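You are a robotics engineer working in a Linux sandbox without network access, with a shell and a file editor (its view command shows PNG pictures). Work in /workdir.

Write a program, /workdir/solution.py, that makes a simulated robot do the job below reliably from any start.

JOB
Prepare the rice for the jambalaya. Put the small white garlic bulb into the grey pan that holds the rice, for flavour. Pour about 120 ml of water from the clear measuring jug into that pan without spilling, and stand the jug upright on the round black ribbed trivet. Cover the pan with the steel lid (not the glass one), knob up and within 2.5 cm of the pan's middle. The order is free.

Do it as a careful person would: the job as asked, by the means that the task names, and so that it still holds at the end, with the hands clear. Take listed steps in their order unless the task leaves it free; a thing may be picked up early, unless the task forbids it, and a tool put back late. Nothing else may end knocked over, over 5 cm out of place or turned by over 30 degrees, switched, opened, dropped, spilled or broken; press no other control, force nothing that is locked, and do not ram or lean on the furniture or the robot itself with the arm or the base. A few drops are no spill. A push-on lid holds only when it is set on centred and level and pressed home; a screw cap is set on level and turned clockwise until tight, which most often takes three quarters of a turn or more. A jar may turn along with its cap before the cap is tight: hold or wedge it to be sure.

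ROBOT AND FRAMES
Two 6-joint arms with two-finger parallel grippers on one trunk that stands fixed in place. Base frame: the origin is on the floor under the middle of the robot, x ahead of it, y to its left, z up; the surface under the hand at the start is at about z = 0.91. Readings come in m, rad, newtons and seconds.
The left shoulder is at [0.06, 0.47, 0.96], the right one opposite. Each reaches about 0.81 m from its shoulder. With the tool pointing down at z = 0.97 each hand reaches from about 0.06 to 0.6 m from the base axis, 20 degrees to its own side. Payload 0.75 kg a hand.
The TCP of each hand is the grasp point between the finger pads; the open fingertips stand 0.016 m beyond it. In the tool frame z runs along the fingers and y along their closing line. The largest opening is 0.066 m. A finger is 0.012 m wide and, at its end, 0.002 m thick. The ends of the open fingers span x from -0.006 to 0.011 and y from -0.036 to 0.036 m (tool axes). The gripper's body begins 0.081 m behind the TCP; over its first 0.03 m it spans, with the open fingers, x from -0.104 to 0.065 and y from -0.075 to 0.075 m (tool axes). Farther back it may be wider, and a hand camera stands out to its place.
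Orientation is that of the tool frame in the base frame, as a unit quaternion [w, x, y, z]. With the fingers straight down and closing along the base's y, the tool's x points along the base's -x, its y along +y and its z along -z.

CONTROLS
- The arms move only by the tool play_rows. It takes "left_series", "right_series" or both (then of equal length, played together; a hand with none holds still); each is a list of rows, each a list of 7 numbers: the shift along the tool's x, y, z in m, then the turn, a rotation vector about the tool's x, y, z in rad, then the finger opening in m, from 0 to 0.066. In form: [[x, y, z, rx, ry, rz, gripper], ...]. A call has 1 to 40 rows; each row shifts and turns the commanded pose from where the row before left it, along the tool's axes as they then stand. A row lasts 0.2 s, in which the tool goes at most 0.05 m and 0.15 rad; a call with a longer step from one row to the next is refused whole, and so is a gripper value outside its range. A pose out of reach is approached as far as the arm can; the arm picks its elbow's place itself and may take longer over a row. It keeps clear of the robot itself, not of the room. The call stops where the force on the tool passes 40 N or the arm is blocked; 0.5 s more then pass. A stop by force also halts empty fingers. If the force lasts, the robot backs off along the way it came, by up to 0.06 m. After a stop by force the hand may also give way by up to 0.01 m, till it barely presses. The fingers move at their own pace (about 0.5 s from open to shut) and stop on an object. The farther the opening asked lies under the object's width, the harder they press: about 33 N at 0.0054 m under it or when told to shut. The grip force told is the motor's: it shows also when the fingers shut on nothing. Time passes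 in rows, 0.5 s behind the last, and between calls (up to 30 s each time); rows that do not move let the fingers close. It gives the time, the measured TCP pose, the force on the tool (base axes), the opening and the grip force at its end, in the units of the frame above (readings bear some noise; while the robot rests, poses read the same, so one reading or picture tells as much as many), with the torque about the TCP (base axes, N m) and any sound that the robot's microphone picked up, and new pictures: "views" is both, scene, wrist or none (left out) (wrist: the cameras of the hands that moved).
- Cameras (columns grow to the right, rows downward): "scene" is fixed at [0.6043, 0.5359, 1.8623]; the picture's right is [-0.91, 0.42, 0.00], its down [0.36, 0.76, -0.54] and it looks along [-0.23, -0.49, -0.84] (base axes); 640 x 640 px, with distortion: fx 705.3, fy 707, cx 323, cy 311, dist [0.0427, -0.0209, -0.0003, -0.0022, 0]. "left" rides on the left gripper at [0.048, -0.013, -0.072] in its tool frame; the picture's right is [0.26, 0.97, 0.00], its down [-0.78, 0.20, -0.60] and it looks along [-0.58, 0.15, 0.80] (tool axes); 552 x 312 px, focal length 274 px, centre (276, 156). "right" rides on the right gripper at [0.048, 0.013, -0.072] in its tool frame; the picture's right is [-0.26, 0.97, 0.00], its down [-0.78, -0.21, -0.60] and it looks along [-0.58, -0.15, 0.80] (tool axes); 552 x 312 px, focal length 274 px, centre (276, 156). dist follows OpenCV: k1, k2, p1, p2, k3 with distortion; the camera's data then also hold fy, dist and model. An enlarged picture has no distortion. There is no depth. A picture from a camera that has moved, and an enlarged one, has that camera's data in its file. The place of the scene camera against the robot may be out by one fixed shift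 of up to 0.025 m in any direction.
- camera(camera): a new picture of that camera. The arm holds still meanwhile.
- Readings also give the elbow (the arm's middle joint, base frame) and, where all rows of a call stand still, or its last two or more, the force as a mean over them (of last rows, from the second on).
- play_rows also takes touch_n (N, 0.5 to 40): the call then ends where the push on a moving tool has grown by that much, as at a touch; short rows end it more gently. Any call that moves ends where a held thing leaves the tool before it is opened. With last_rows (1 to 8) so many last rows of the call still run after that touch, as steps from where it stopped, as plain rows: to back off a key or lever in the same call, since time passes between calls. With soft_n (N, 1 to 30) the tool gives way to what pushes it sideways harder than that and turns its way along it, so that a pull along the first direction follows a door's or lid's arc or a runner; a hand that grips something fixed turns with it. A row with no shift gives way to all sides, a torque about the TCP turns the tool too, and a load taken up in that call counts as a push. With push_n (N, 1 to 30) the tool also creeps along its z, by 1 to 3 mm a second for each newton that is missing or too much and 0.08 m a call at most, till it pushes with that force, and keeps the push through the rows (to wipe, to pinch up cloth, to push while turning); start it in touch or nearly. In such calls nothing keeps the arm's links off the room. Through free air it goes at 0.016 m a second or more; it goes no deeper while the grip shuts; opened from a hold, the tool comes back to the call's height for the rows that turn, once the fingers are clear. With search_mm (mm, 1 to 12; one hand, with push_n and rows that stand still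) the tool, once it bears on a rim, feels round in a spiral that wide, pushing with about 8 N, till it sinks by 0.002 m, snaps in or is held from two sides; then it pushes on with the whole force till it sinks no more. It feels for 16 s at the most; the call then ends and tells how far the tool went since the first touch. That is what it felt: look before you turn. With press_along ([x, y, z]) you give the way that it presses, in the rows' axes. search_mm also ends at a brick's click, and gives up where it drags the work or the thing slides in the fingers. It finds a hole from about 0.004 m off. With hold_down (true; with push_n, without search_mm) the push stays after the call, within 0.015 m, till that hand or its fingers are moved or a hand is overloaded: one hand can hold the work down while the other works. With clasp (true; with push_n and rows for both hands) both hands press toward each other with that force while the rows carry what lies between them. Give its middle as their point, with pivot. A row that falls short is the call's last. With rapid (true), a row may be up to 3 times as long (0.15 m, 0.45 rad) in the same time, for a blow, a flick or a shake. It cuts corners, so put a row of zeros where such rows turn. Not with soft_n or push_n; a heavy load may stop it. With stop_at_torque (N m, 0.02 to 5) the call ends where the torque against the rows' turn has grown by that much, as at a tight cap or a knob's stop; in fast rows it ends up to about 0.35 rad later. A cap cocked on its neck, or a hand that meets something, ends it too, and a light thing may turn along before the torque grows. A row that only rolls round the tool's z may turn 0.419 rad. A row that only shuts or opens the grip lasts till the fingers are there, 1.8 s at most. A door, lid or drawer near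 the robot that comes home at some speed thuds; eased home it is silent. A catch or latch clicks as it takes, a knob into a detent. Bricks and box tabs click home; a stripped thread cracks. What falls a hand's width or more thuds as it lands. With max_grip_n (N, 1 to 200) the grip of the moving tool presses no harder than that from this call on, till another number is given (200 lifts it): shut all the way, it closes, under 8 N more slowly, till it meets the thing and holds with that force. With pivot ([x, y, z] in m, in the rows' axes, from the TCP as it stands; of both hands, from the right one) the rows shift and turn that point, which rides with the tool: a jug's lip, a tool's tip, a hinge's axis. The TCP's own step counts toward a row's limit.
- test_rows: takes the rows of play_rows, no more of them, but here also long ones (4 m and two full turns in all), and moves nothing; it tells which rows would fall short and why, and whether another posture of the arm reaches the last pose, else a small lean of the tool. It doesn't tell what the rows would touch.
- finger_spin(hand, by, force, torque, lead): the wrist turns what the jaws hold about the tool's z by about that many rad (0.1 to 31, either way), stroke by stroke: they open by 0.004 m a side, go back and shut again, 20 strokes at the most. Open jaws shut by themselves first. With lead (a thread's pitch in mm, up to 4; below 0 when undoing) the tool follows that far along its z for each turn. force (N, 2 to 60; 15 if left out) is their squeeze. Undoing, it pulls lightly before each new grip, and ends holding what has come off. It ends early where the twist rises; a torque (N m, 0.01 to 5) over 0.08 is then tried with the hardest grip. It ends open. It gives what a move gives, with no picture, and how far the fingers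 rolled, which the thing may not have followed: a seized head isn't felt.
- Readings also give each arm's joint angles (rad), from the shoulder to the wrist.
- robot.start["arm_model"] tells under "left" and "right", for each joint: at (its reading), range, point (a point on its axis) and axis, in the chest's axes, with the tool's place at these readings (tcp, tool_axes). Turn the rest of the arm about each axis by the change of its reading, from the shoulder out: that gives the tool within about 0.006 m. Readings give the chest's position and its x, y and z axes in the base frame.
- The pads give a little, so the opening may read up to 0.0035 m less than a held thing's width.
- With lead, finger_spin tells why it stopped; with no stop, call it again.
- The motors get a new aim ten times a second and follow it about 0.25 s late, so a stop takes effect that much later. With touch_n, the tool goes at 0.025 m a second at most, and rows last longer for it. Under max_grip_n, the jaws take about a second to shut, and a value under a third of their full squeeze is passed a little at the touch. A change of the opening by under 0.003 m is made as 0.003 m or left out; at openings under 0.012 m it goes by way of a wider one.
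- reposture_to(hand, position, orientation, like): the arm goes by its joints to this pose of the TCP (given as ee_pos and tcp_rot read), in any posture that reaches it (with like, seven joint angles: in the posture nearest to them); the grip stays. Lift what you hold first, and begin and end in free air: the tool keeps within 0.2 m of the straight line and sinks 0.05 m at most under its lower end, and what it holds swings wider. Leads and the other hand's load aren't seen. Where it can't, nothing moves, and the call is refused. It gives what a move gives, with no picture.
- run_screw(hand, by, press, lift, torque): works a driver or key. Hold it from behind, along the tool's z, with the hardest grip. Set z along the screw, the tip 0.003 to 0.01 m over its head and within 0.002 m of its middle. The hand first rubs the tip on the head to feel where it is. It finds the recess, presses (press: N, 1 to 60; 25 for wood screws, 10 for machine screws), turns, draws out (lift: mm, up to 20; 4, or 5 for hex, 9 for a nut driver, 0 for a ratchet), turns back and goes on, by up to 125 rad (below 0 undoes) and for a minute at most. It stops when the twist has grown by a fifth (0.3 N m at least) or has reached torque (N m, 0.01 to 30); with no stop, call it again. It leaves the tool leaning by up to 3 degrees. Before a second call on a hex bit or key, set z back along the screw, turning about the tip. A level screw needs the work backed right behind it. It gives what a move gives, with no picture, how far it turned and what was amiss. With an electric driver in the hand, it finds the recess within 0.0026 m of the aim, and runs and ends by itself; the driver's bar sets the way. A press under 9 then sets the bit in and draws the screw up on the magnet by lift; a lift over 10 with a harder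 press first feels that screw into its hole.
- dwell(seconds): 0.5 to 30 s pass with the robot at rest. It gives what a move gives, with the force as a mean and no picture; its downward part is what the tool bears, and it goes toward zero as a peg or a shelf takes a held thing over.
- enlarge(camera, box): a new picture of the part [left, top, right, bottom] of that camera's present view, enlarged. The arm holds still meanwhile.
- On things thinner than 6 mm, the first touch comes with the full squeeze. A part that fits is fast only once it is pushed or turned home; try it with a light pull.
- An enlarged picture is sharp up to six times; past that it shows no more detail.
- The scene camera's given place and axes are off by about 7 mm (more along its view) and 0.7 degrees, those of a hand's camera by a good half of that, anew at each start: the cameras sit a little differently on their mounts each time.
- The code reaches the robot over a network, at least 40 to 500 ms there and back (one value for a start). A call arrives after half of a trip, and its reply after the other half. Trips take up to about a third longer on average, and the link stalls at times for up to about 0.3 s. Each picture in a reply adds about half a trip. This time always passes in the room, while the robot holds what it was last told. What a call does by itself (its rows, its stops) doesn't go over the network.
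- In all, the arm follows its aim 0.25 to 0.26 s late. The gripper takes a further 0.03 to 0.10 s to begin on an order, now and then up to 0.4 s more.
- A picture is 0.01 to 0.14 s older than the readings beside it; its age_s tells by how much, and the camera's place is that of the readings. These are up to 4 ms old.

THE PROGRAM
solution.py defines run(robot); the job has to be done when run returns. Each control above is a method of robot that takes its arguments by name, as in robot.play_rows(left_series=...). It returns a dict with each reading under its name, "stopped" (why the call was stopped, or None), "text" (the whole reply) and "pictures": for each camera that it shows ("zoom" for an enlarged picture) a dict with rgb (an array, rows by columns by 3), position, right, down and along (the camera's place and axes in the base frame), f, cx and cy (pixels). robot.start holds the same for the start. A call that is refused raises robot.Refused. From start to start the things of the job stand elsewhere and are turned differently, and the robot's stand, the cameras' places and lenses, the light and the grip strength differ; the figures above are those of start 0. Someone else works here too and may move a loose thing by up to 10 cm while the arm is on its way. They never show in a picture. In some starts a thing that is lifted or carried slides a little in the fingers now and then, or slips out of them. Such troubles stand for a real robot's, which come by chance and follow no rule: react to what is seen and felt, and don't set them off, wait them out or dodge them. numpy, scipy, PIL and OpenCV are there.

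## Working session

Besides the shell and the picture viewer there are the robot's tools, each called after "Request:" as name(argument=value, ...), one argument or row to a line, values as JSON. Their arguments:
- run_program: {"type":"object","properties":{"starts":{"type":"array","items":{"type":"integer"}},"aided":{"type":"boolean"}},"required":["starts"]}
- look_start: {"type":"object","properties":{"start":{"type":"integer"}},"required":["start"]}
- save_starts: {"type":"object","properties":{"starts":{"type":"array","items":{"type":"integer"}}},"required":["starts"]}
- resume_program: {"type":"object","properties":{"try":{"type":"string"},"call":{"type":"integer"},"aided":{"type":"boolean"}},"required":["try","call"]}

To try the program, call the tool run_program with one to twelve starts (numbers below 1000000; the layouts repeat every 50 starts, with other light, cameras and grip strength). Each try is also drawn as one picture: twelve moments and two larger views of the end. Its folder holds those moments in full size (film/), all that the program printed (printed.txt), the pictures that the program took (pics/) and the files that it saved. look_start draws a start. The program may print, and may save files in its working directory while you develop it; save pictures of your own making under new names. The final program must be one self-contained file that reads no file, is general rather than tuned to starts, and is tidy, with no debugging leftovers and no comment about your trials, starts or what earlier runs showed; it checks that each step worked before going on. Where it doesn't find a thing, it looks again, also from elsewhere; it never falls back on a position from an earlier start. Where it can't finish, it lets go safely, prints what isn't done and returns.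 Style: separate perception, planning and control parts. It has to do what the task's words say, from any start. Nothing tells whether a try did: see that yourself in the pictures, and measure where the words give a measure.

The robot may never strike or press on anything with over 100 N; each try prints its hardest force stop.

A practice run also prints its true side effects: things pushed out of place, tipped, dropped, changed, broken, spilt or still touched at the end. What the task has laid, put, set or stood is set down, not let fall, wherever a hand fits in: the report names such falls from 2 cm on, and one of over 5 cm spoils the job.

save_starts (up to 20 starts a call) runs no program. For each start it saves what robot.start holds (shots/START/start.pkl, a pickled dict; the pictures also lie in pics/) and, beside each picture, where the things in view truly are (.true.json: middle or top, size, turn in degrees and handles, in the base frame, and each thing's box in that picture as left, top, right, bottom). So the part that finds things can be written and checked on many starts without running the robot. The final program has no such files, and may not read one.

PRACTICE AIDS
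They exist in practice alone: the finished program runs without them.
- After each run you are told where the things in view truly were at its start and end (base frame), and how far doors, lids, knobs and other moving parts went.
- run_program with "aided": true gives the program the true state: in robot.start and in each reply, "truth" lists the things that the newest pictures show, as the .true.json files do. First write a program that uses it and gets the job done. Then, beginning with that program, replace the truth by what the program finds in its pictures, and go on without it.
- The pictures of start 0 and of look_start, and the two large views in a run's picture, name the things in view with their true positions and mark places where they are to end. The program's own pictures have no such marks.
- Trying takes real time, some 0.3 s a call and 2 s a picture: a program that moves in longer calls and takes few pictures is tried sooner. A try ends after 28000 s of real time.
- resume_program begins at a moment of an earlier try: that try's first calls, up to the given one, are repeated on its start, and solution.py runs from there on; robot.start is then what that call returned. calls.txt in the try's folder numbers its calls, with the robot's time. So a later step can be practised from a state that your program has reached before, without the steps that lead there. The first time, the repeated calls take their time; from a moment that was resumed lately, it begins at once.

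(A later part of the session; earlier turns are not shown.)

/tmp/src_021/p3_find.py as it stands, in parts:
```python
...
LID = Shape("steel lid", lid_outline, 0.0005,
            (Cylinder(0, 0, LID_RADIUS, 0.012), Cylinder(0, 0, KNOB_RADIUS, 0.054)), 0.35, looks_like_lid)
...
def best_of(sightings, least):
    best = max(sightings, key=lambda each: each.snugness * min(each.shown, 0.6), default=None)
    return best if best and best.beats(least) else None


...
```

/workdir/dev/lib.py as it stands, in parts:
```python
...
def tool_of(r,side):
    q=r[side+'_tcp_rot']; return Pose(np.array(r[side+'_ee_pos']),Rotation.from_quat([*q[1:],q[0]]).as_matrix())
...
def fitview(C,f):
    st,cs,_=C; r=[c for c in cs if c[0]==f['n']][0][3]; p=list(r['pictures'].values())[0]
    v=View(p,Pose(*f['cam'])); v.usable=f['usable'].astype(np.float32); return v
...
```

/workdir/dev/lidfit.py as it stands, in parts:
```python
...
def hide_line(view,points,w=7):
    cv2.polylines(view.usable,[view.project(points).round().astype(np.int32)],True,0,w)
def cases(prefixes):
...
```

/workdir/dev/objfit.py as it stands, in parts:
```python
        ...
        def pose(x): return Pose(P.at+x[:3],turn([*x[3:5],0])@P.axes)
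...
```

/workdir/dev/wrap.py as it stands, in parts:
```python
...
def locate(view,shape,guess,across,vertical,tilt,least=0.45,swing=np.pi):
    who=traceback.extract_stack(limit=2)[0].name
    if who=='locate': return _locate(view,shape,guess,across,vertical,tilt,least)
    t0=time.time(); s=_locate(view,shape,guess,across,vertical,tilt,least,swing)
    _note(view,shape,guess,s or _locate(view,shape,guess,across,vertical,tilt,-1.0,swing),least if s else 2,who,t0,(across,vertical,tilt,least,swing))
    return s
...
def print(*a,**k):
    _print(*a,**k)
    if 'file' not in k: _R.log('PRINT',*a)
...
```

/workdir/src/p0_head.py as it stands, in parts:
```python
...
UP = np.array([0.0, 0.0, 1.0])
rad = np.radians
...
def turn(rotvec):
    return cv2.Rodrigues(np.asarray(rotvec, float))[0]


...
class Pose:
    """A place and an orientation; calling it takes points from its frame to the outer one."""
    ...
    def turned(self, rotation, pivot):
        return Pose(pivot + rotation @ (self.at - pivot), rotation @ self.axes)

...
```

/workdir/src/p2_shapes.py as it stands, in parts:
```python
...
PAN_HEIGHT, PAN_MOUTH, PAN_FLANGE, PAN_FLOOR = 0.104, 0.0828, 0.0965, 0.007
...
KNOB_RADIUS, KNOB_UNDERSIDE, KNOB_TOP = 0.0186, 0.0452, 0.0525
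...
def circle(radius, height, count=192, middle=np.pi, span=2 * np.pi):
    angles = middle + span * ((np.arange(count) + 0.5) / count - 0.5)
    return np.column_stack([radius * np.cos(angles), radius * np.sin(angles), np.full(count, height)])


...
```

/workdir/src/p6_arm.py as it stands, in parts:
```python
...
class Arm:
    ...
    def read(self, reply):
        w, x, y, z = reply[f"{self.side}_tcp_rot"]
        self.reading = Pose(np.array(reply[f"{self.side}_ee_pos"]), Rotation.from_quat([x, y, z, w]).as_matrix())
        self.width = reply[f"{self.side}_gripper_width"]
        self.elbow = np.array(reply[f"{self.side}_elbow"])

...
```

```bash
cd /workdir; cat > /tmp/lf2.py <<'EOF'
import sys; A=sys.argv[1:]; sys.argv=['x']
exec(open('/workdir/dev/lidfit.py').read())
for run,C,f,pan,off in cases(A):
    if f['who']!='sight_held': continue
    g=Pose(*f['guess']); t=f['truth']; o=f"{run} {f['n']:3d} t{t['tilt']:2d} z{1000*(t['centre'][2]-1.035):3.0f} g {np.round(1000*(g(UP*0.027)-off-t['centre'])).astype(int)}"
    y=tool_of([c for c in C[1] if c[0]<f['n'] and 'left_tcp_rot' in c[3]][-1][3],'left').axes[:,1]
    for mask in (0,1):
        v=fitview(C,f); t0=time.time()
        if mask:
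            for r in (PAN_MOUTH,PAN_FLANGE): hide_line(v,pan(circle(r,PAN_HEIGHT)),5)
        S=[locate(v,LID,g.turned(turn(sw*y),g(UP*KNOB_UNDERSIDE)),0.022,0.016,0.035) for sw in rad([0,-4,4,-8,8,-12,12,-16,16,-21,21])]
        S=list(filter(None,S))
        s=best_of(S,0.45)
        if not s: o+=' | none'; continue
        for s in (s,max(S,key=lambda s:s.snugness*min(s.shown,0.6)**0.3)):
          e=s.pose(UP*0.027)-off-t['centre']
          o+=f" | {s.snugness:.2f}/{s.shown:.2f} t{np.degrees(s.pose.tilt):4.1f} e{1000*np.linalg.norm(e):3.0f}"
    print(o,f'{time.time()-t0:.1f}s',flush=True)
EOF
python3 /tmp/lf2.py 026_start131 025_start131 024_start131 024_start134 026_start112 023_start145 023_start143 024_start138 024_start112
```

```text
023_start143 127 t 8 z 26 g [ 1 -4  9] | 0.89/0.71 t 8.4 e  2 | 0.89/0.71 t 8.4 e  2 | 0.87/0.56 t 8.4 e  2 | 0.87/0.56 t 8.4 e  2 1.2s
023_start143 130 t 0 z 37 g [ 1 -3 -1] | 0.84/0.66 t 0.4 e  2 | 0.84/0.66 t 0.4 e  2 | 0.84/0.54 t 0.3 e  2 | 0.86/0.53 t 0.4 e  1 0.9s
023_start145 133 t 1 z 32 g [-1  1  1] | 0.86/0.64 t 1.1 e  6 | 0.86/0.64 t 1.1 e  6 | 0.87/0.54 t 1.1 e  7 | 0.87/0.54 t 1.1 e  7 1.1s
024_start112  41 t 6 z 47 g [  8   3 -10] | 0.79/0.60 t 5.8 e  1 | 0.82/0.57 t 5.7 e  1 | 0.81/0.50 t 5.7 e  1 | 0.83/0.47 t 5.7 e  1 1.2s
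024_start112  46 t 0 z 41 g [-2 -3 -1] | 0.87/0.57 t 0.3 e  2 | 0.87/0.57 t 0.3 e  2 | 0.89/0.47 t 0.3 e  2 | 0.89/0.47 t 0.3 e  2 1.1s
024_start112  52 t 2 z  4 g [3 0 0] | 0.79/0.57 t 2.4 e  1 | 0.79/0.57 t 2.4 e  1 | 0.84/0.53 t 2.3 e  1 | 0.84/0.53 t 2.3 e  1 1.2s
024_start112  55 t 2 z  3 g [2 0 0] | 0.79/0.59 t 1.5 e  1 | 0.79/0.59 t 1.5 e  1 | 0.80/0.59 t 1.6 e  1 | 0.80/0.59 t 1.6 e  1 1.2s
024_start112  58 t 0 z  0 g [2 0 1] | 0.81/0.59 t 0.2 e  2 | 0.81/0.59 t 0.2 e  2 | 0.82/0.59 t 0.2 e  2 | 0.82/0.59 t 0.2 e  2 1.4s
024_start131  39 t 2 z 37 g [ 3  3 -2] | 0.91/0.46 t 1.8 e  7 | 0.91/0.46 t 1.8 e  7 | 0.93/0.41 t 1.8 e  7 | 0.93/0.41 t 1.8 e  7 1.1s
024_start131  49 t 2 z  4 g [-2  4  4] | 0.90/0.46 t 2.8 e  3 | 0.90/0.46 t 2.8 e  3 | 0.93/0.34 t 2.8 e  4 | 0.93/0.34 t 2.8 e  4 1.1s
024_start131  52 t 0 z  0 g [-1  4  4] | 0.74/0.46 t 0.3 e  5 | 0.74/0.46 t 0.3 e  5 | 0.77/0.37 t 0.6 e  1 | 0.77/0.37 t 0.6 e  1 1.2s
024_start131  55 t 0 z  0 g [0 4 4] | 0.74/0.47 t 0.3 e  4 | 0.74/0.47 t 0.3 e  4 | 0.74/0.47 t 0.3 e  4 | 0.74/0.47 t 0.3 e  4 1.2s
024_start134  40 t 1 z 43 g [-3 11 -4] | 0.86/0.54 t 1.7 e  8 | 0.86/0.54 t 1.7 e  8 | 0.86/0.49 t 1.7 e  8 | 0.86/0.49 t 1.7 e  8 1.0s
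024_start134  50 t 3 z  5 g [-2  5  3] | 0.88/0.53 t 3.1 e  2 | 0.88/0.53 t 3.1 e  2 | 0.93/0.38 t 3.1 e  3 | 0.93/0.38 t 3.1 e  3 1.1s
024_start134  53 t 3 z  4 g [-3  4  4] | 0.88/0.53 t 3.0 e  3 | 0.88/0.53 t 3.0 e  3 | 0.89/0.49 t 3.0 e  3 | 0.89/0.49 t 3.0 e  3 0.9s
024_start134  56 t 3 z  5 g [-3  4  4] | 0.82/0.53 t 3.1 e  3 | 0.82/0.53 t 3.1 e  3 | 0.85/0.46 t 3.1 e  3 | 0.85/0.46 t 3.1 e  3 0.9s
024_start138  36 t 1 z 37 g [ 4 -1  1] | 0.89/0.32 t 0.3 e  7 | 0.89/0.32 t 0.3 e  7 | 0.89/0.28 t 0.1 e  5 | 0.89/0.28 t 0.1 e  5 1.5s
024_start138  43 t 2 z  4 g [-1  3  4] | 0.86/0.34 t 2.8 e  6 | 0.86/0.34 t 2.8 e  6 | 0.83/0.31 t 3.2 e  3 | 0.85/0.29 t 3.0 e  4 1.4s
024_start138  46 t 0 z  0 g [0 2 4] | 0.84/0.32 t 0.8 e  4 | 0.84/0.32 t 0.8 e  4 | 0.71/0.29 t 2.6 e 15 | 0.79/0.26 t 1.1 e 22 1.4s
025_start131  39 t 4 z 43 g [ 5  6 -1] | 0.87/0.47 t 4.2 e  5 | 0.87/0.47 t 4.2 e  5 | 0.85/0.44 t 4.2 e  5 | 0.85/0.44 t 4.2 e  5 1.2s
025_start131  53 t15 z 55 g [ 6 -3 -3] | 0.94/0.35 t14.0 e  3 | 0.94/0.35 t14.0 e  3 | 0.95/0.30 t14.0 e  2 | 0.95/0.30 t14.0 e  2 1.4s
025_start131  64 t 7 z 94 g [ 15 -41 -45] | 0.85/0.38 t 4.6 e 30 | 0.85/0.38 t 4.6 e 30 | 0.84/0.35 t 4.4 e 32 | 0.84/0.35 t 4.4 e 32 1.3s
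026_start112  42 t 2 z 52 g [ 7 -3 -6] | 0.75/0.62 t 1.9 e  1 | 0.75/0.62 t 1.9 e  1 | 0.75/0.53 t 1.9 e  1 | 0.75/0.53 t 1.9 e  1 1.2s
026_start112 133 t 1 z 41 g [ 0  2 -2] | 0.81/0.71 t 1.1 e  1 | 0.81/0.71 t 1.1 e  1 | 0.77/0.57 t 1.1 e  1 | 0.77/0.57 t 1.1 e  1 1.2s
026_start131  38 t13 z 39 g [ 9  0 -2] | 0.77/0.38 t12.6 e  5 | 0.77/0.38 t12.6 e  5 | 0.81/0.30 t12.5 e  4 | 0.81/0.30 t12.5 e  4 1.3s
026_start131  44 t16 z 76 g [  6  -6 -32] | 0.51/0.47 t 2.2 e 22 | 0.51/0.47 t 2.2 e 22 | 0.51/0.43 t 3.3 e 23 | 0.51/0.43 t 3.3 e 23 1.4s
```

```bash
cd /workdir && ls && wc -l src/* && cat build.sh && cat src/p7_job*
```

```text
build.sh
dev
pics
runs
shots
solution.py
src
start0
tab.py
tab2.py
   108 src/p0_head.py
   208 src/p1_engine.py
   199 src/p2_shapes.py
   294 src/p3_find.py
   190 src/p4_world.py
   535 src/p5_plan.py
   293 src/p6_arm.py
   425 src/p7_job.py
  2252 total
#!/bin/sh
# build.sh            -> final solution.py ; build.sh dev [extra files] -> with logging wrapper
cd /workdir
if [ "$1" = dev ]; then shift; cat src/p*.py dev/wrap.py "$@" > solution.py; else cat src/p*.py > solution.py; fi
python3 -c "import ast;ast.parse(open('/workdir/solution.py').read())"


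# ======================================================================================
# The job
# ======================================================================================

ATTEMPTS, MOST_ROUNDS = 5, 9
MOST_MISSING = 20  # of the water, when the jug's scale is read at the end
HIGHEST_FALL = 0.048  # of the garlic, where the hand does not fit into the pan
GRASP_PLANS = {GARLIC: Planner.garlic_grasp, LID: Planner.lid_grasp, JUG: Planner.jug_grasp}


class Job:
    def __init__(self, robot):
        self.robot, self.world = robot, World()
        self.left, self.right = self.arms = Arm(robot, "left"), Arm(robot, "right")
        self.scene = SceneCamera(robot, self.world, self.arms)
        self.world_shift = np.zeros(3)  # of the world against the robot's own frame
        self.twist_over_pan = np.eye(3)
        self.taken_from, self.waiting_pose, self.dosing = {}, {}, None

    def planner(self, arm):
        return Planner(arm.side, arm.offset, arm.twist, self.world, self.scene.eye)

    @staticmethod
    def route_of(plan, purpose):
        if plan.cost == np.inf:
            raise Setback(f"there is no clear way to {purpose}")
        return plan.route[1:]

    # ---- getting about

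    def travel(self, arm, goal):
        arm.move(self.planner(arm).travel(arm.tool, goal).route[1:], BRISK)

    def carry(self, arm, goal):
        plan = self.planner(arm).carry(arm.tool, goal, arm.load)
        arm.go(self.route_of(plan, f"carry the {arm.load.shape.name}"), STEADY, 0.006)

    def stand_by(self, arm):
        """Take an empty hand to the side, and a full one back over the place of its load."""
        goal = self.waiting_pose[arm.side] if arm.load else parking_pose(arm.side)
        if arm.tool.gap_to(goal)[0] > 0.07:
            (self.carry if arm.load else self.travel)(arm, goal)

    def look_down_at(self, arm, point):
        self.travel(arm, self.planner(arm).viewpoint(point, arm.mount))

    # ---- looking

    def search_with_hands(self, shape):
        for x, y in [(0.42, 0.15), (0.42, -0.2), (0.42, 0.38), (0.42, -0.4), (0.62, 0.2), (0.62, -0.25)]:
            arm = self.left if y > 0 else self.right
            if arm.load:
                continue
            self.look_down_at(arm, np.array([x, y, COUNTER]))
            view = arm.view()
            self.stand_by(arm)
            found = self.world.candidates(view, JUG_BODY if shape is JUG else shape, 0.025, 0.04)
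            sighting = found[0] if found and found[0].merit > 0.62 else None
            if sighting and shape is JUG:
                sighting = with_heading(view, sighting.pose)
            if sighting:
                self.world.poses[shape] = Pose(sighting.pose.at * [1, 1, 0] + UP * COUNTER, yawed(sighting.pose.yaw))
                self.scene.confirm(shape, self.world[shape])
                return True
        return False

    def find(self, shape):
        """Bring a thing's place up to date: by a close look, a wide one, or from the hands."""
        if shape in self.world.poses and self.scene.confirm(shape, self.world[shape], 0.4):
            return
        for arm in self.arms:
            self.stand_by(arm)
        if not (self.scene.find(shape) or self.search_with_hands(shape)):
            raise Setback(f"the {shape.name} is nowhere to be seen")

    def still_there(self, shape):
        if self.scene.drift(shape) > 0.008:
            raise Setback(f"the {shape.name} is not where it was")

    def calibrate(self, arm, angle):
        """See all standing things from the hand, and take any difference for an error of the arm."""
        sighting = register(arm.view(), self.world.poses, arm.tool.at, angle)
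        if sighting and level_distance(sighting.pose(arm.tool.at), arm.tool.at) < 0.035:
            arm.correct_to(sighting.pose.inverse() @ arm.tool)

    def home_in(self, arm, shape, across):
        """See one thing from the hand, and take the difference for an error of the arm; tells if it was seen."""
        known, view = self.world[shape], arm.view()
        self.world.hide_others(view, shape, known)
        tilt, least = (0.002, SURELY_GARLIC) if shape is GARLIC else (0.065, 0.4)
        sighting = locate(view, shape, known, across, min(across, 0.025), tilt, least)
        if sighting:
            arm.correct_to(known @ sighting.pose.inverse() @ arm.tool)
        else:
            self.still_there(shape)
        return bool(sighting)

    def measure_load(self, arm):
        """Correct the arm and the hold by how the scene camera sees the held thing; gives the pose seen."""
        _, sighting = self.scene.sight_held(arm.load.shape, arm.held)
        if sighting:
            arm.correct_by_load(sighting.pose)
        return sighting and sighting.pose

    # ---- picking up

    def aim(self, arm, shape, across):
        """Correct the arm near a thing. The clear jug shows too little of itself there to the hand's camera."""
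        if shape is JUG:
            self.still_there(shape)
            arm.correct_to(self.scene.sight_tool(arm) or arm.tool)
        else:
            self.home_in(arm, shape, across)

    def approach(self, arm, shape):
        """Look at a thing from above, choose a grasp and go to its start; gives the grip and the way in."""
        self.find(shape)
        arm.offset, arm.opening = self.world_shift, FULLY_OPEN
        arm.twist = self.twist_over_pan if arm is self.left else np.eye(3)
        self.look_down_at(arm, self.world[shape](UP * shape.height / 2))
        if shape is not GARLIC:
            self.calibrate(arm, rad(8))
        elif not (self.home_in(arm, shape, 0.045) or self.home_in(arm, shape, 0.07)):
            self.world.rule_out_garlic()
            raise Setback("what looked like the garlic is something else")
        plan = GRASP_PLANS[shape](self.planner(arm), arm.tool)
        *way, standoff, near, grasp = self.route_of(plan, f"the {shape.name}")
        arm.go([*way, standoff], BRISK, 0.005)
        self.aim(arm, shape, 0.035 if shape is LID else 0.022)
        return plan.grip, standoff, near, grasp

    def close_in(self, arm, grip, near, grasp):
        shape = grip.shape
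        arm.opening = min(grip.opening + 0.012, FULLY_OPEN)
        arm.go([near], STEADY, 0.003)
        self.aim(arm, shape, 0.014)
        arm.settle(near, 0.005)
        arm.go([near.towards(grasp, 0.42)], GENTLE, 0.003)
        arm.opening = grip.opening
        arm.go([grasp], GENTLE, 0.003)
        if shape is JUG:
            self.still_there(shape)
        else:
            self.home_in(arm, shape, 0.014)
            arm.settle(grasp, 0.004)
        arm.grip(Load.taken(grip, self.world[shape], arm.tool))

    def try_hold(self, arm):
        """Lift the load a little and see that it holds. The grip on the knob narrows when that slides."""
        shape = arm.load.shape
        _, free, self.waiting_pose[arm.side] = self.planner(arm).lift(arm.tool, arm.load)
        if shape is JUG:
            arm.leads.bear_jug()
        arm.move([free.towards(self.waiting_pose[arm.side], 0.2)], GENTLE)
        if shape is LID and arm.grip_width - arm.width > 0.0015:
            raise Setback(f"the {shape.name} slides in the fingers")
        seen = shape is JUG and self.measure_load(arm)
        if seen and seen.at[2] < COUNTER + 0.01:
            raise Setback(f"the {arm.forget_load().shape.name} did not come up with the hand")

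    def pick(self, arm, shape):
        grip, standoff, near, grasp = self.approach(arm, shape)
        try:
            self.close_in(arm, grip, near, grasp)
            self.try_hold(arm)
        except Setback:
            if arm.load:
                arm.lower(grasp)
                arm.release()
            arm.set_fingers(grip.opening)
            arm.move([near, standoff], STEADY)
            raise
        self.taken_from[shape] = self.world.poses.pop(shape).at

    def take_jug(self):
        """Take the jug by its handle. If the planner has it taken by the rim, that is to turn it first."""
        arm = self.right
        for _ in range(3):
            if not arm.load:
                self.pick(arm, JUG)
            if arm.load.grip is BY_HANDLE:
                return
            planner = self.planner(arm)
            route = self.route_of(planner.restand(arm.tool, arm.load, planner.handy_stands(self.taken_from[JUG])),
                                  "turn the jug")
            self.put_down(arm, route, (route[-1] @ arm.load.in_tool).at - UP * HOVER)
        raise Setback("the jug's handle is out of reach")

    # ---- setting down

    def hold_at(self, arm, pose_for):
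        """Bring the held thing, as the scene camera sees it, to the pose that goes with its present heading."""
        for _ in range(3):
            self.measure_load(arm)
            goal = pose_for(arm.held.yaw)
            distance, angle = arm.held.gap_to(goal)
            if distance > 0.004 or angle > rad(1.5):
                arm.go([arm.load.tool_for(goal)], GENTLE, 0.003)
            if distance < 0.015 and angle < rad(4):
                break
        return goal

    def set_down(self, arm, seat, support=None):
        plan = self.planner(arm).set_down(arm.tool, arm.load, seat)
        self.put_down(arm, self.route_of(plan, f"the place for the {arm.load.shape.name}"), seat, support)

    def put_down(self, arm, route, seat, support=None):
        """Follow a route that ends over a seat, lower the load onto it and take the hand away."""
        shape = arm.load.shape
        arm.go(route, STEADY, 0.006)
        seated = self.hold_at(arm, lambda heading: Pose(seat + UP * HOVER, yawed(heading))).shifted(-UP * HOVER)
        hover = arm.tool
        try:
            if support:
                self.still_there(support)
            arm.lower(arm.load.tool_for(seated))
            if support:
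                self.still_there(support)
        except Setback:
            arm.move([hover], GENTLE)
            raise
        if support is PAN:
            self.ease_lid_in(arm, seated)
        arm.release()
        self.world.poses[shape] = seated
        arm.move([arm.tool.advanced(-0.06)], (0.05, 0.2))
        self.stand_by(arm)

    def ease_lid_in(self, arm, seated):
        """A lid whose skirt has caught on the rim is cocked, and drops in when it is slid toward its low side."""
        for _ in range(3):
            _, sighting = self.scene.sight_held(LID, seated)
            if not sighting or sighting.pose.tilt < rad(1.2):
                return
            arm.slide(0.004 * level_direction(bearing(sighting.pose.axes[:, 2])))

    def check_seated(self, shape, seat, tolerance):
        pose = self.scene.confirm(shape, self.world[shape], 0.4)
        if not pose:
            raise Setback(f"the {shape.name} is not where it was set down")
        self.world.poses[shape] = self.scene.on_level(pose, seat[2] + shape.radius * np.sin(pose.tilt))
        if level_distance(self.world[shape].at, seat) > tolerance or pose.tilt > rad(8):
            raise Setback(f"the {shape.name} does not sit well")

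    def go_over_pan(self, arm):
        """Take the garlic over the pan, by way of a look at the rim; gives that pose and the lowest one under it."""
        self.find(PAN)
        arm.offset, arm.twist = self.world_shift, self.twist_over_pan
        *way, entry, bottom = self.route_of(self.planner(arm).into_pan(arm.tool, arm.load), "the pan")
        peek = self.planner(arm).peek_at_pan(entry, arm.mount)
        if peek:
            arm.go([*way, peek], (0.12, 0.6), 0.012)
            self.calibrate(arm, rad(6))
            *way, entry, bottom = self.route_of(self.planner(arm).into_pan(arm.tool, arm.load), "the pan")
        arm.go([*way, entry], STEADY, 0.006)
        self.still_there(PAN)
        return entry, bottom

    def lay_in_pan(self, arm, entry, bottom):
        """Let the garlic go on the pan's floor, or as close over it as the rim lets the hand get."""
        with arm.leaning_freely():
            try:
                arm.go([entry.towards(bottom, 0.3)], STEADY, 0.004)
                self.still_there(PAN)
                arm.sink(bottom, 0.012)
                self.still_there(PAN)
                if arm.tool.at[2] - arm.load.held_at[2] - COUNTER - PAN_FLOOR > HIGHEST_FALL:
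                    raise Setback("the hand does not get deep enough into the pan")
                arm.release()
            finally:
                arm.move([entry.shifted(UP * 0.015)], (0.05, 0.3))

    # ---- pouring

    def water_in_hand(self):
        """The water in the held jug. While that is hard to make out, the jug is shown in other places.

        The hold is corrected only if the jug has turned in the fingers, so that the rounds of pouring compare well.
        """
        arm, readings = self.right, []
        for place in (None, self.planner(arm).raised(arm.tool, 0.035), self.waiting_pose[arm.side]):
            if place:
                self.carry(arm, place)
            view, sighting = self.scene.sight_held(JUG, arm.held)
            if sighting:
                readings.append((sighting.snugness, water_in(view, sighting.pose)))
                if sighting.snugness > CLEARLY_SEEN:
                    if (arm.held.inverse() @ sighting.pose).tilt > rad(2.2):
                        arm.correct_by_load(sighting.pose)
                    break
        if not readings:
            raise Setback("the jug in the hand cannot be made out")
        return max(readings)[1]

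    def tip(self, heading, tilt):
        """Tip the jug over the pan, hold it till the stream has died down, and right it; gives the deepest pose."""
        arm, planner = self.right, self.planner(self.right)
        sweep = planner.tipping(arm.load, heading, tilt)

        def nod(to, speed, rest=1):
            arm.move([planner.nodded(arm.tool, arm.load, heading, to)], (0.05, speed), rest)

        try:
            arm.go(sweep[1:], (0.07, rad(13)), 0.008)
            self.still_there(PAN)
            nod(tilt - rad(1.5), rad(4))
            nod(tilt, rad(3), rest=12)
            deepest = arm.tool
            nod(tilt - LAST_NOD, rad(12))
            return deepest
        finally:
            if arm.load:
                way_back = [pose for pose in sweep[:0:-1] if (pose @ arm.load.in_tool).tilt < arm.held.tilt - rad(3)]
                arm.move(way_back + sweep[:1], (0.07, rad(14)), rest=4)

    def pour(self):
        """Pour in rounds; the water's level shows what each has given, and so how far to tip the jug next.

        A jug that has turned in the fingers is taken to have had the lesser tilt, so as not to pour too much.
        """
        arm = self.right
        self.find(PAN)
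        arm.go(self.route_of(self.planner(arm).pour(arm.tool, arm.load), "the side of the pan"), STEADY, 0.006)
        upright = self.hold_at(arm, lambda heading: pouring_pose(self.world[PAN], heading, 0.0))
        volume = self.water_in_hand()
        self.dosing = self.dosing or Dosing(volume)
        self.dosing.volume = volume
        while not self.dosing.enough:
            if self.dosing.rounds >= MOST_ROUNDS:
                raise Trouble("too little water came out of the jug")
            if arm.held.gap_to(upright)[0] > 0.025:
                self.carry(arm, arm.load.tool_for(upright))
            hold, deepest = arm.load.in_tool, self.tip(upright.yaw, self.dosing.next_tilt())
            volume = self.water_in_hand()
            self.dosing.note(volume, min((deepest @ hold).tilt, (deepest @ arm.load.in_tool).tilt))

    # ---- the steps

    def survey(self):
        """Find everything, then learn from a look into the pan how the world lies against the robot."""
        for arm in self.arms:
            self.stand_by(arm)
        for shape in (PAN, LID, TRIVET, JUG, GARLIC):
            self.find(shape)
        self.world.note_jars(self.scene.view_of(self.scene.picture), 0.027)
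        self.world.note_jars(self.right.view(), 0.04)
        self.look_down_at(self.left, self.world[PAN](UP * PAN_HEIGHT / 2))
        self.home_in(self.left, PAN, 0.075)
        self.calibrate(self.left, rad(6))
        self.still_there(PAN)
        self.world_shift, self.twist_over_pan = self.left.offset, self.left.twist

    def garlic_in_pan(self):
        """Look into the pan; the part of its floor that the rim hides counts if the counter is bare."""
        self.look_down_at(self.left, self.world[PAN](UP * PAN_HEIGHT / 2))
        self.calibrate(self.left, rad(6))
        inside = garlic_shows_in(self.left.view(), self.world[PAN])
        self.stand_by(self.left)
        self.find(PAN)
        return inside or not self.scene.find(GARLIC)

    def add_garlic(self):
        arm = self.left
        if not arm.load:
            if GARLIC in self.taken_from and GARLIC not in self.world.poses and self.garlic_in_pan():
                return
            self.pick(arm, GARLIC)
        self.lay_in_pan(arm, *self.go_over_pan(arm))
        if not self.garlic_in_pan():
            raise Setback("the garlic is not in the pan")

    def add_water(self):
        """Pour, stand the jug on the trivet, and read its scale once more as it stands."""
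        self.take_jug()
        if not (self.dosing and self.dosing.enough):
            self.pour()
        self.find(TRIVET)
        self.set_down(self.right, self.world.jug_seat, TRIVET)
        self.world.water = self.dosing.volume
        self.check_seated(JUG, self.world.jug_seat, 0.035)
        print(f"Water poured into the pan: {self.dosing.at_first - self.world.water:.0f} ml")
        if self.world.water - self.dosing.volume + self.dosing.missing > MOST_MISSING:
            self.dosing.start_over(self.world.water)
            raise Setback("too little water is in the pan")

    def cover_pan(self):
        if not self.left.load:
            self.pick(self.left, LID)
        self.find(PAN)
        self.set_down(self.left, self.world.lid_seat, PAN)
        self.check_seated(LID, self.world.lid_seat, 0.019)

    def attempt(self, step):
        for _ in range(ATTEMPTS - 1):
            try:
                return step()
            except Setback as setback:
                print(f"Trying again, because {setback}.")
        return step()

    def wind_up(self):
        """Put back whatever is still held, and take the hands away."""
        for arm in self.arms:
            try:
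                if arm.load:
                    self.set_down(arm, self.taken_from[arm.load.shape])
                self.stand_by(arm)
            except (Trouble, self.robot.Refused) as trouble:
                print(f"The {arm.side} arm stays where it is, because {trouble}.")


def run(robot):
    job = Job(robot)
    steps = [("find the things", job.survey), ("put the garlic into the pan", job.add_garlic),
             ("pour the water and stand the jug on the trivet", job.add_water), ("cover the pan", job.cover_pan)]
    for number, (_, step) in enumerate(steps):
        try:
            job.attempt(step)
        except (Trouble, robot.Refused) as trouble:
            print(f"Stopping, because {trouble}. Not done: " + ", ".join(name for name, _ in steps[number:]) + ".")
            job.wind_up()
            return
    print("Done.")
```

```bash
cd /workdir && cat src/p0_head.py src/p4_world.py
```

```text
"""Prepare the rice: water and garlic into the pan, jug onto the trivet, steel lid on the pan.

The file has four parts: perception (outline models fitted to pictures), planning (arm
kinematics and choice of poses), control (motion of one arm) and the job itself.
Lengths are in metres, angles in radians and volumes in millilitres.
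"""
import re
from contextlib import contextmanager
from dataclasses import dataclass
from functools import cached_property, lru_cache
from itertools import product

import cv2
import numpy as np
from scipy.spatial.transform import Rotation

COUNTER = 0.91
UP = np.array([0.0, 0.0, 1.0])
rad = np.radians


class Trouble(Exception):
    """The job cannot be carried on."""


class Setback(Trouble):
    """A step went wrong in a way that another attempt may mend."""


def unit(vector):
    return np.asarray(vector, float) / np.linalg.norm(vector)


def turn(rotvec):
    return cv2.Rodrigues(np.asarray(rotvec, float))[0]


def rotvec_of(rotation):
    return Rotation.from_matrix(rotation).as_rotvec()


def yawed(angle):
    return turn(UP * angle)


def level_direction(angle):
    return np.array([np.cos(angle), np.sin(angle), 0.0])


def bearing(vector):
    return np.arctan2(vector[1], vector[0])


def wrapped(angle):
    return (angle + np.pi) % (2 * np.pi) - np.pi


def righting(rotation):
    """The least turn that stands a frame's z upright."""
    axis = np.cross(rotation[:, 2], UP)
    return turn(axis * np.arccos(np.clip(rotation[2, 2], -1, 1)) / max(np.linalg.norm(axis), 1e-9))


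def level_distance(a, b):
    return np.hypot(a[0] - b[0], a[1] - b[1])


@dataclass(frozen=True)
class Pose:
    """A place and an orientation; calling it takes points from its frame to the outer one."""
    at: np.ndarray
    axes: np.ndarray

    def __call__(self, points):
        return np.asarray(points) @ self.axes.T + self.at

    def __matmul__(self, other):
        return Pose(self(other.at), self.axes @ other.axes)

    def inverse(self):
        return Pose(-self.axes.T @ self.at, self.axes.T)

    def shifted(self, shift):
        return Pose(self.at + shift, self.axes)

    def advanced(self, distance):
        return self.shifted(self.axes[:, 2] * distance)

    def turned(self, rotation, pivot):
        return Pose(pivot + rotation @ (self.at - pivot), rotation @ self.axes)

    def towards(self, other, share):
        swing = rotvec_of(other.axes @ self.axes.T)
        return Pose(self.at + share * (other.at - self.at), turn(share * swing) @ self.axes)

    def gap_to(self, other):
        """Distance and angle to another pose."""
        return np.linalg.norm(other.at - self.at), np.linalg.norm(rotvec_of(other.axes @ self.axes.T))

    @property
    def yaw(self):
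        return bearing(self.axes[:, 0])

    @property
    def tilt(self):
        return np.arccos(np.clip(self.axes[2, 2], -1, 1))




CLEARLY_SEEN = 0.55  # a fit that is this snug is good enough to read the jug's scale by
SURELY_GARLIC = 0.58  # other light patches look so much like the garlic that it takes this much support


class World:
    """Where the things stand. A thing that is in a hand has no entry."""

    def __init__(self):
        self.poses, self.clutter, self.decoys = {}, [], []
        self.water = None  # in the jug, when it last stood and was clearly seen

    def __getitem__(self, shape):
        return self.poses[shape]

    @property
    def lid_seat(self):
        return self[PAN].at + UP * (PAN_HEIGHT - LID_SKIRT)

    @property
    def jug_seat(self):
        return self[TRIVET].at + UP * TRIVET_HEIGHT

    def obstacles(self, besides=None):
        """Cylinders with their tops measured from the counter."""
        return self.clutter + [
            Cylinder(*pose([part.x, part.y, 0])[:2], part.radius, part.top + pose.at[2] - COUNTER, hollow=part.hollow)
            for shape, pose in self.poses.items() if shape is not besides for part in shape.bulk]

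    def has_room_for(self, shape, place):
        return all(level_distance(pose.at, place) > other.radius + shape.radius - 0.025
                   for other, pose in self.poses.items() if other is not shape)

    def rule_out_garlic(self):
        """Forget the garlic's place, and keep in mind that what the scene camera shows there is something else."""
        self.decoys.append(self.poses.pop(GARLIC).at)

    def is_decoy(self, shape, place):
        return shape is GARLIC and any(level_distance(decoy, place) < 0.025 for decoy in self.decoys)

    def note_jars(self, view, radius):
        for place in spice_jars(view):
            known = any(level_distance(place, [jar.x, jar.y]) < 0.05 for jar in self.clutter)
            apart = all(level_distance(place, pose.at) > shape.radius + 0.03 for shape, pose in self.poses.items())
            if apart and not known:
                self.clutter.append(Cylinder(place[0], place[1], radius, 0.106))

    def hide_others(self, view, shape, guess):
        """Ignore the pan where it stands in front of a thing on the counter, and the lid where it covers the pan."""
        if PAN in self.poses and guess.at[2] < COUNTER + 0.03 and level_distance(self[PAN].at, guess.at) > PAN_FLANGE:
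            eye = view.camera.at
            if shape is not PAN and level_distance(self[PAN].at, eye) < level_distance(guess.at, eye):
                view.hide(self[PAN](PAN.hull))
        if shape is PAN and LID in self.poses and self[LID].at[2] > COUNTER + PAN_HEIGHT / 2:
            view.hide(self[LID](LID.hull))

    def candidates(self, view, shape, vertical, tilt):
        """Sightings of a thing anywhere on the free counter, the likeliest first."""
        for other in (PAN, LID, TRIVET):
            if other in self.poses and other is not shape:
                view.hide(self[other](other.hull))
        tiles = [Pose(np.array([x, y, COUNTER]), np.eye(3))
                 for x in (0.35, 0.55, 0.75) for y in (-0.5, -0.3, -0.1, 0.1, 0.3, 0.5)]
        poses = [pose for pose in likely_poses(view, shape, tiles, 0.1, vertical, 60)
                 if self.has_room_for(shape, pose.at) and shape.plausible(view, pose)]
        sightings = [refine(view, shape, pose, tilt) for pose in poses[:8]]
        return sorted((each for each in sightings if each.merit > 0.35), key=lambda each: -each.merit)


class SceneCamera:
    """Finds and measures things with the fixed camera. Its frame, once levelled, is the world's."""

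    def __init__(self, robot, world, arms):
        self.robot, self.world, self.arms = robot, world, arms
        self.picture = robot.start["pictures"]["scene"]
        self.correction = None

    @property
    def eye(self):
        reported = np.array(self.picture["position"])
        return self.correction(reported) if self.correction else reported

    def view_of(self, picture, depth=np.inf):
        """A picture without those parts of the arms that are nearer than a depth."""
        camera = View.reported_camera(picture)
        view = View(picture, self.correction @ camera if self.correction else camera)
        for arm in self.arms:
            for block in arm.blocks():
                if np.linalg.norm(block - self.eye, axis=1).min() < depth:
                    view.hide(block)
        return view

    def overview(self):
        self.picture = self.robot.camera(camera="scene")["pictures"]["scene"]
        return self.view_of(self.picture)

    def close_up(self, point, radius, depth=np.inf):
        whole = self.view_of(self.picture)
        half = int(np.clip(radius * whole.pixels_per_metre(point), 54, min(whole.width, whole.height) // 2))
        middle = np.clip(whole.project(point), half, [whole.width - half, whole.height - half])
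        column, row = middle.astype(int).tolist()
        box = [column - half, row - half, column + half, row + half]
        return self.view_of(self.robot.enlarge(camera="scene", box=box)["pictures"]["zoom"], depth)

    def look_at(self, shape, guess):
        middle = guess(UP * shape.height / 2)
        if shape is JUG:
            view = self.close_up(middle, 0.145, np.linalg.norm(guess(UP * JUG_HEIGHT) - self.eye))
        else:
            view = self.close_up(middle, shape.radius + 0.03)
        self.world.hide_others(view, shape, guess)
        for arm in self.arms:
            if arm.load and arm.load.shape not in (shape, JUG):
                view.hide(arm.held(arm.load.shape.hull))
        return view

    def sight_held(self, shape, expected):
        """A view of a thing in a hand, and its sighting; it may have slid or turned in the fingers."""
        view, sightings = self.look_at(shape, expected), []
        for across, vertical, tilt, least, swing in [(0.022, 0.018, 0.045, 0.45, 0.25), (0.045, 0.045, 0.1, 0.45, 0.4),
                                                     (0.05, 0.045, 0.21, 0.55, 0.4)]:
            sightings.append(locate(view, shape, expected, across, vertical, tilt, least, swing))
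            if sightings[-1] and sightings[-1].snugness > CLEARLY_SEEN:
                break
        return view, best_of(filter(None, sightings), 0.45)

    def sight_tool(self, arm):
        """The pose of an empty hand as its fingertips show it, or None."""
        view = self.close_up(arm.tool.at, 0.14, depth=0)
        for block in arm.blocks()[:-4]:
            view.hide(block)
        return sight_fingers(view, arm.tool, arm.width, 0.028)

    def drift(self, shape):
        """How far a thing has moved from its known place: infinite if it is gone, and 0 if it is out of sight."""
        known = self.world[shape]
        view = self.look_at(shape, known)
        sighting = refine(view, shape, known, 0.015, 0.02 if shape is JUG else 1e-4, [0.008] * 3)
        if sighting.shown < 0.2:
            return 0.0
        if not sighting.beats(shape.least_support) or (shape is GARLIC and not shape.plausible(view, sighting.pose)):
            return np.inf
        return level_distance(self.on_level(sighting.pose, known.at[2]).at, known.at)

    def confirm(self, shape, guess, least=0.5):
        """Take a close look at a thing that stands at about this place and at this height.

        If it is there, enter it in the world and give its pose as seen.
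        """
        view = self.look_at(shape, guess)
        sighting = locate(view, shape, guess, 0.028, 0.012, 0.02, least)
        if not (sighting and shape.plausible(view, sighting.pose)):
            return None
        pose, height = (sighting.pose, guess.at[2]) if self.correction else (self.level_by(sighting.pose), COUNTER)
        if self.world.is_decoy(shape, self.on_level(pose, height).at):
            return None
        self.world.poses[shape] = self.on_level(pose, height)
        if shape is JUG and sighting.snugness > CLEARLY_SEEN:
            self.world.water = water_in(view, pose)
        return pose

    def level_by(self, standing):
        """Correct the camera's pose so that a thing stands upright on the counter."""
        rotation = righting(standing.axes)
        foot = standing.at * [1, 1, 0] + UP * COUNTER
        self.correction = Pose(foot - rotation @ standing.at, rotation)
        return self.correction @ standing

    def on_level(self, pose, height):
        """A pose stood upright, and slid along the line of sight to a height."""
        ray = pose.at - self.eye
        return Pose(pose.at + ray * (height - pose.at[2]) / ray[2], yawed(pose.yaw))

    def find(self, shape):
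        """Look for a thing where it last was, then all over the picture, then all over it enlarged."""
        last, least = self.world.poses.pop(shape, None), SURELY_GARLIC if shape is GARLIC else 0.5
        if last and self.confirm(shape, last, least):
            return True
        spots = [np.array([x, y, COUNTER]) for y in (0.15, -0.15, 0.45, -0.45) for x in (0.4, 0.7)]
        if last:
            spots.sort(key=lambda spot: level_distance(spot, last.at))
        for spot in [None] + spots:
            view = self.overview() if spot is None else self.close_up(spot, 0.27)
            sought, vertical = JUG_BODY if shape is JUG else shape, 0.008 if self.correction else 0.03
            for candidate in self.world.candidates(view, sought, vertical, 0.012)[:3 if spot is None else 1]:
                height = COUNTER if self.correction else candidate.pose.at[2]
                if self.confirm(shape, self.on_level(candidate.pose, height), least):
                    return True
        return False
```

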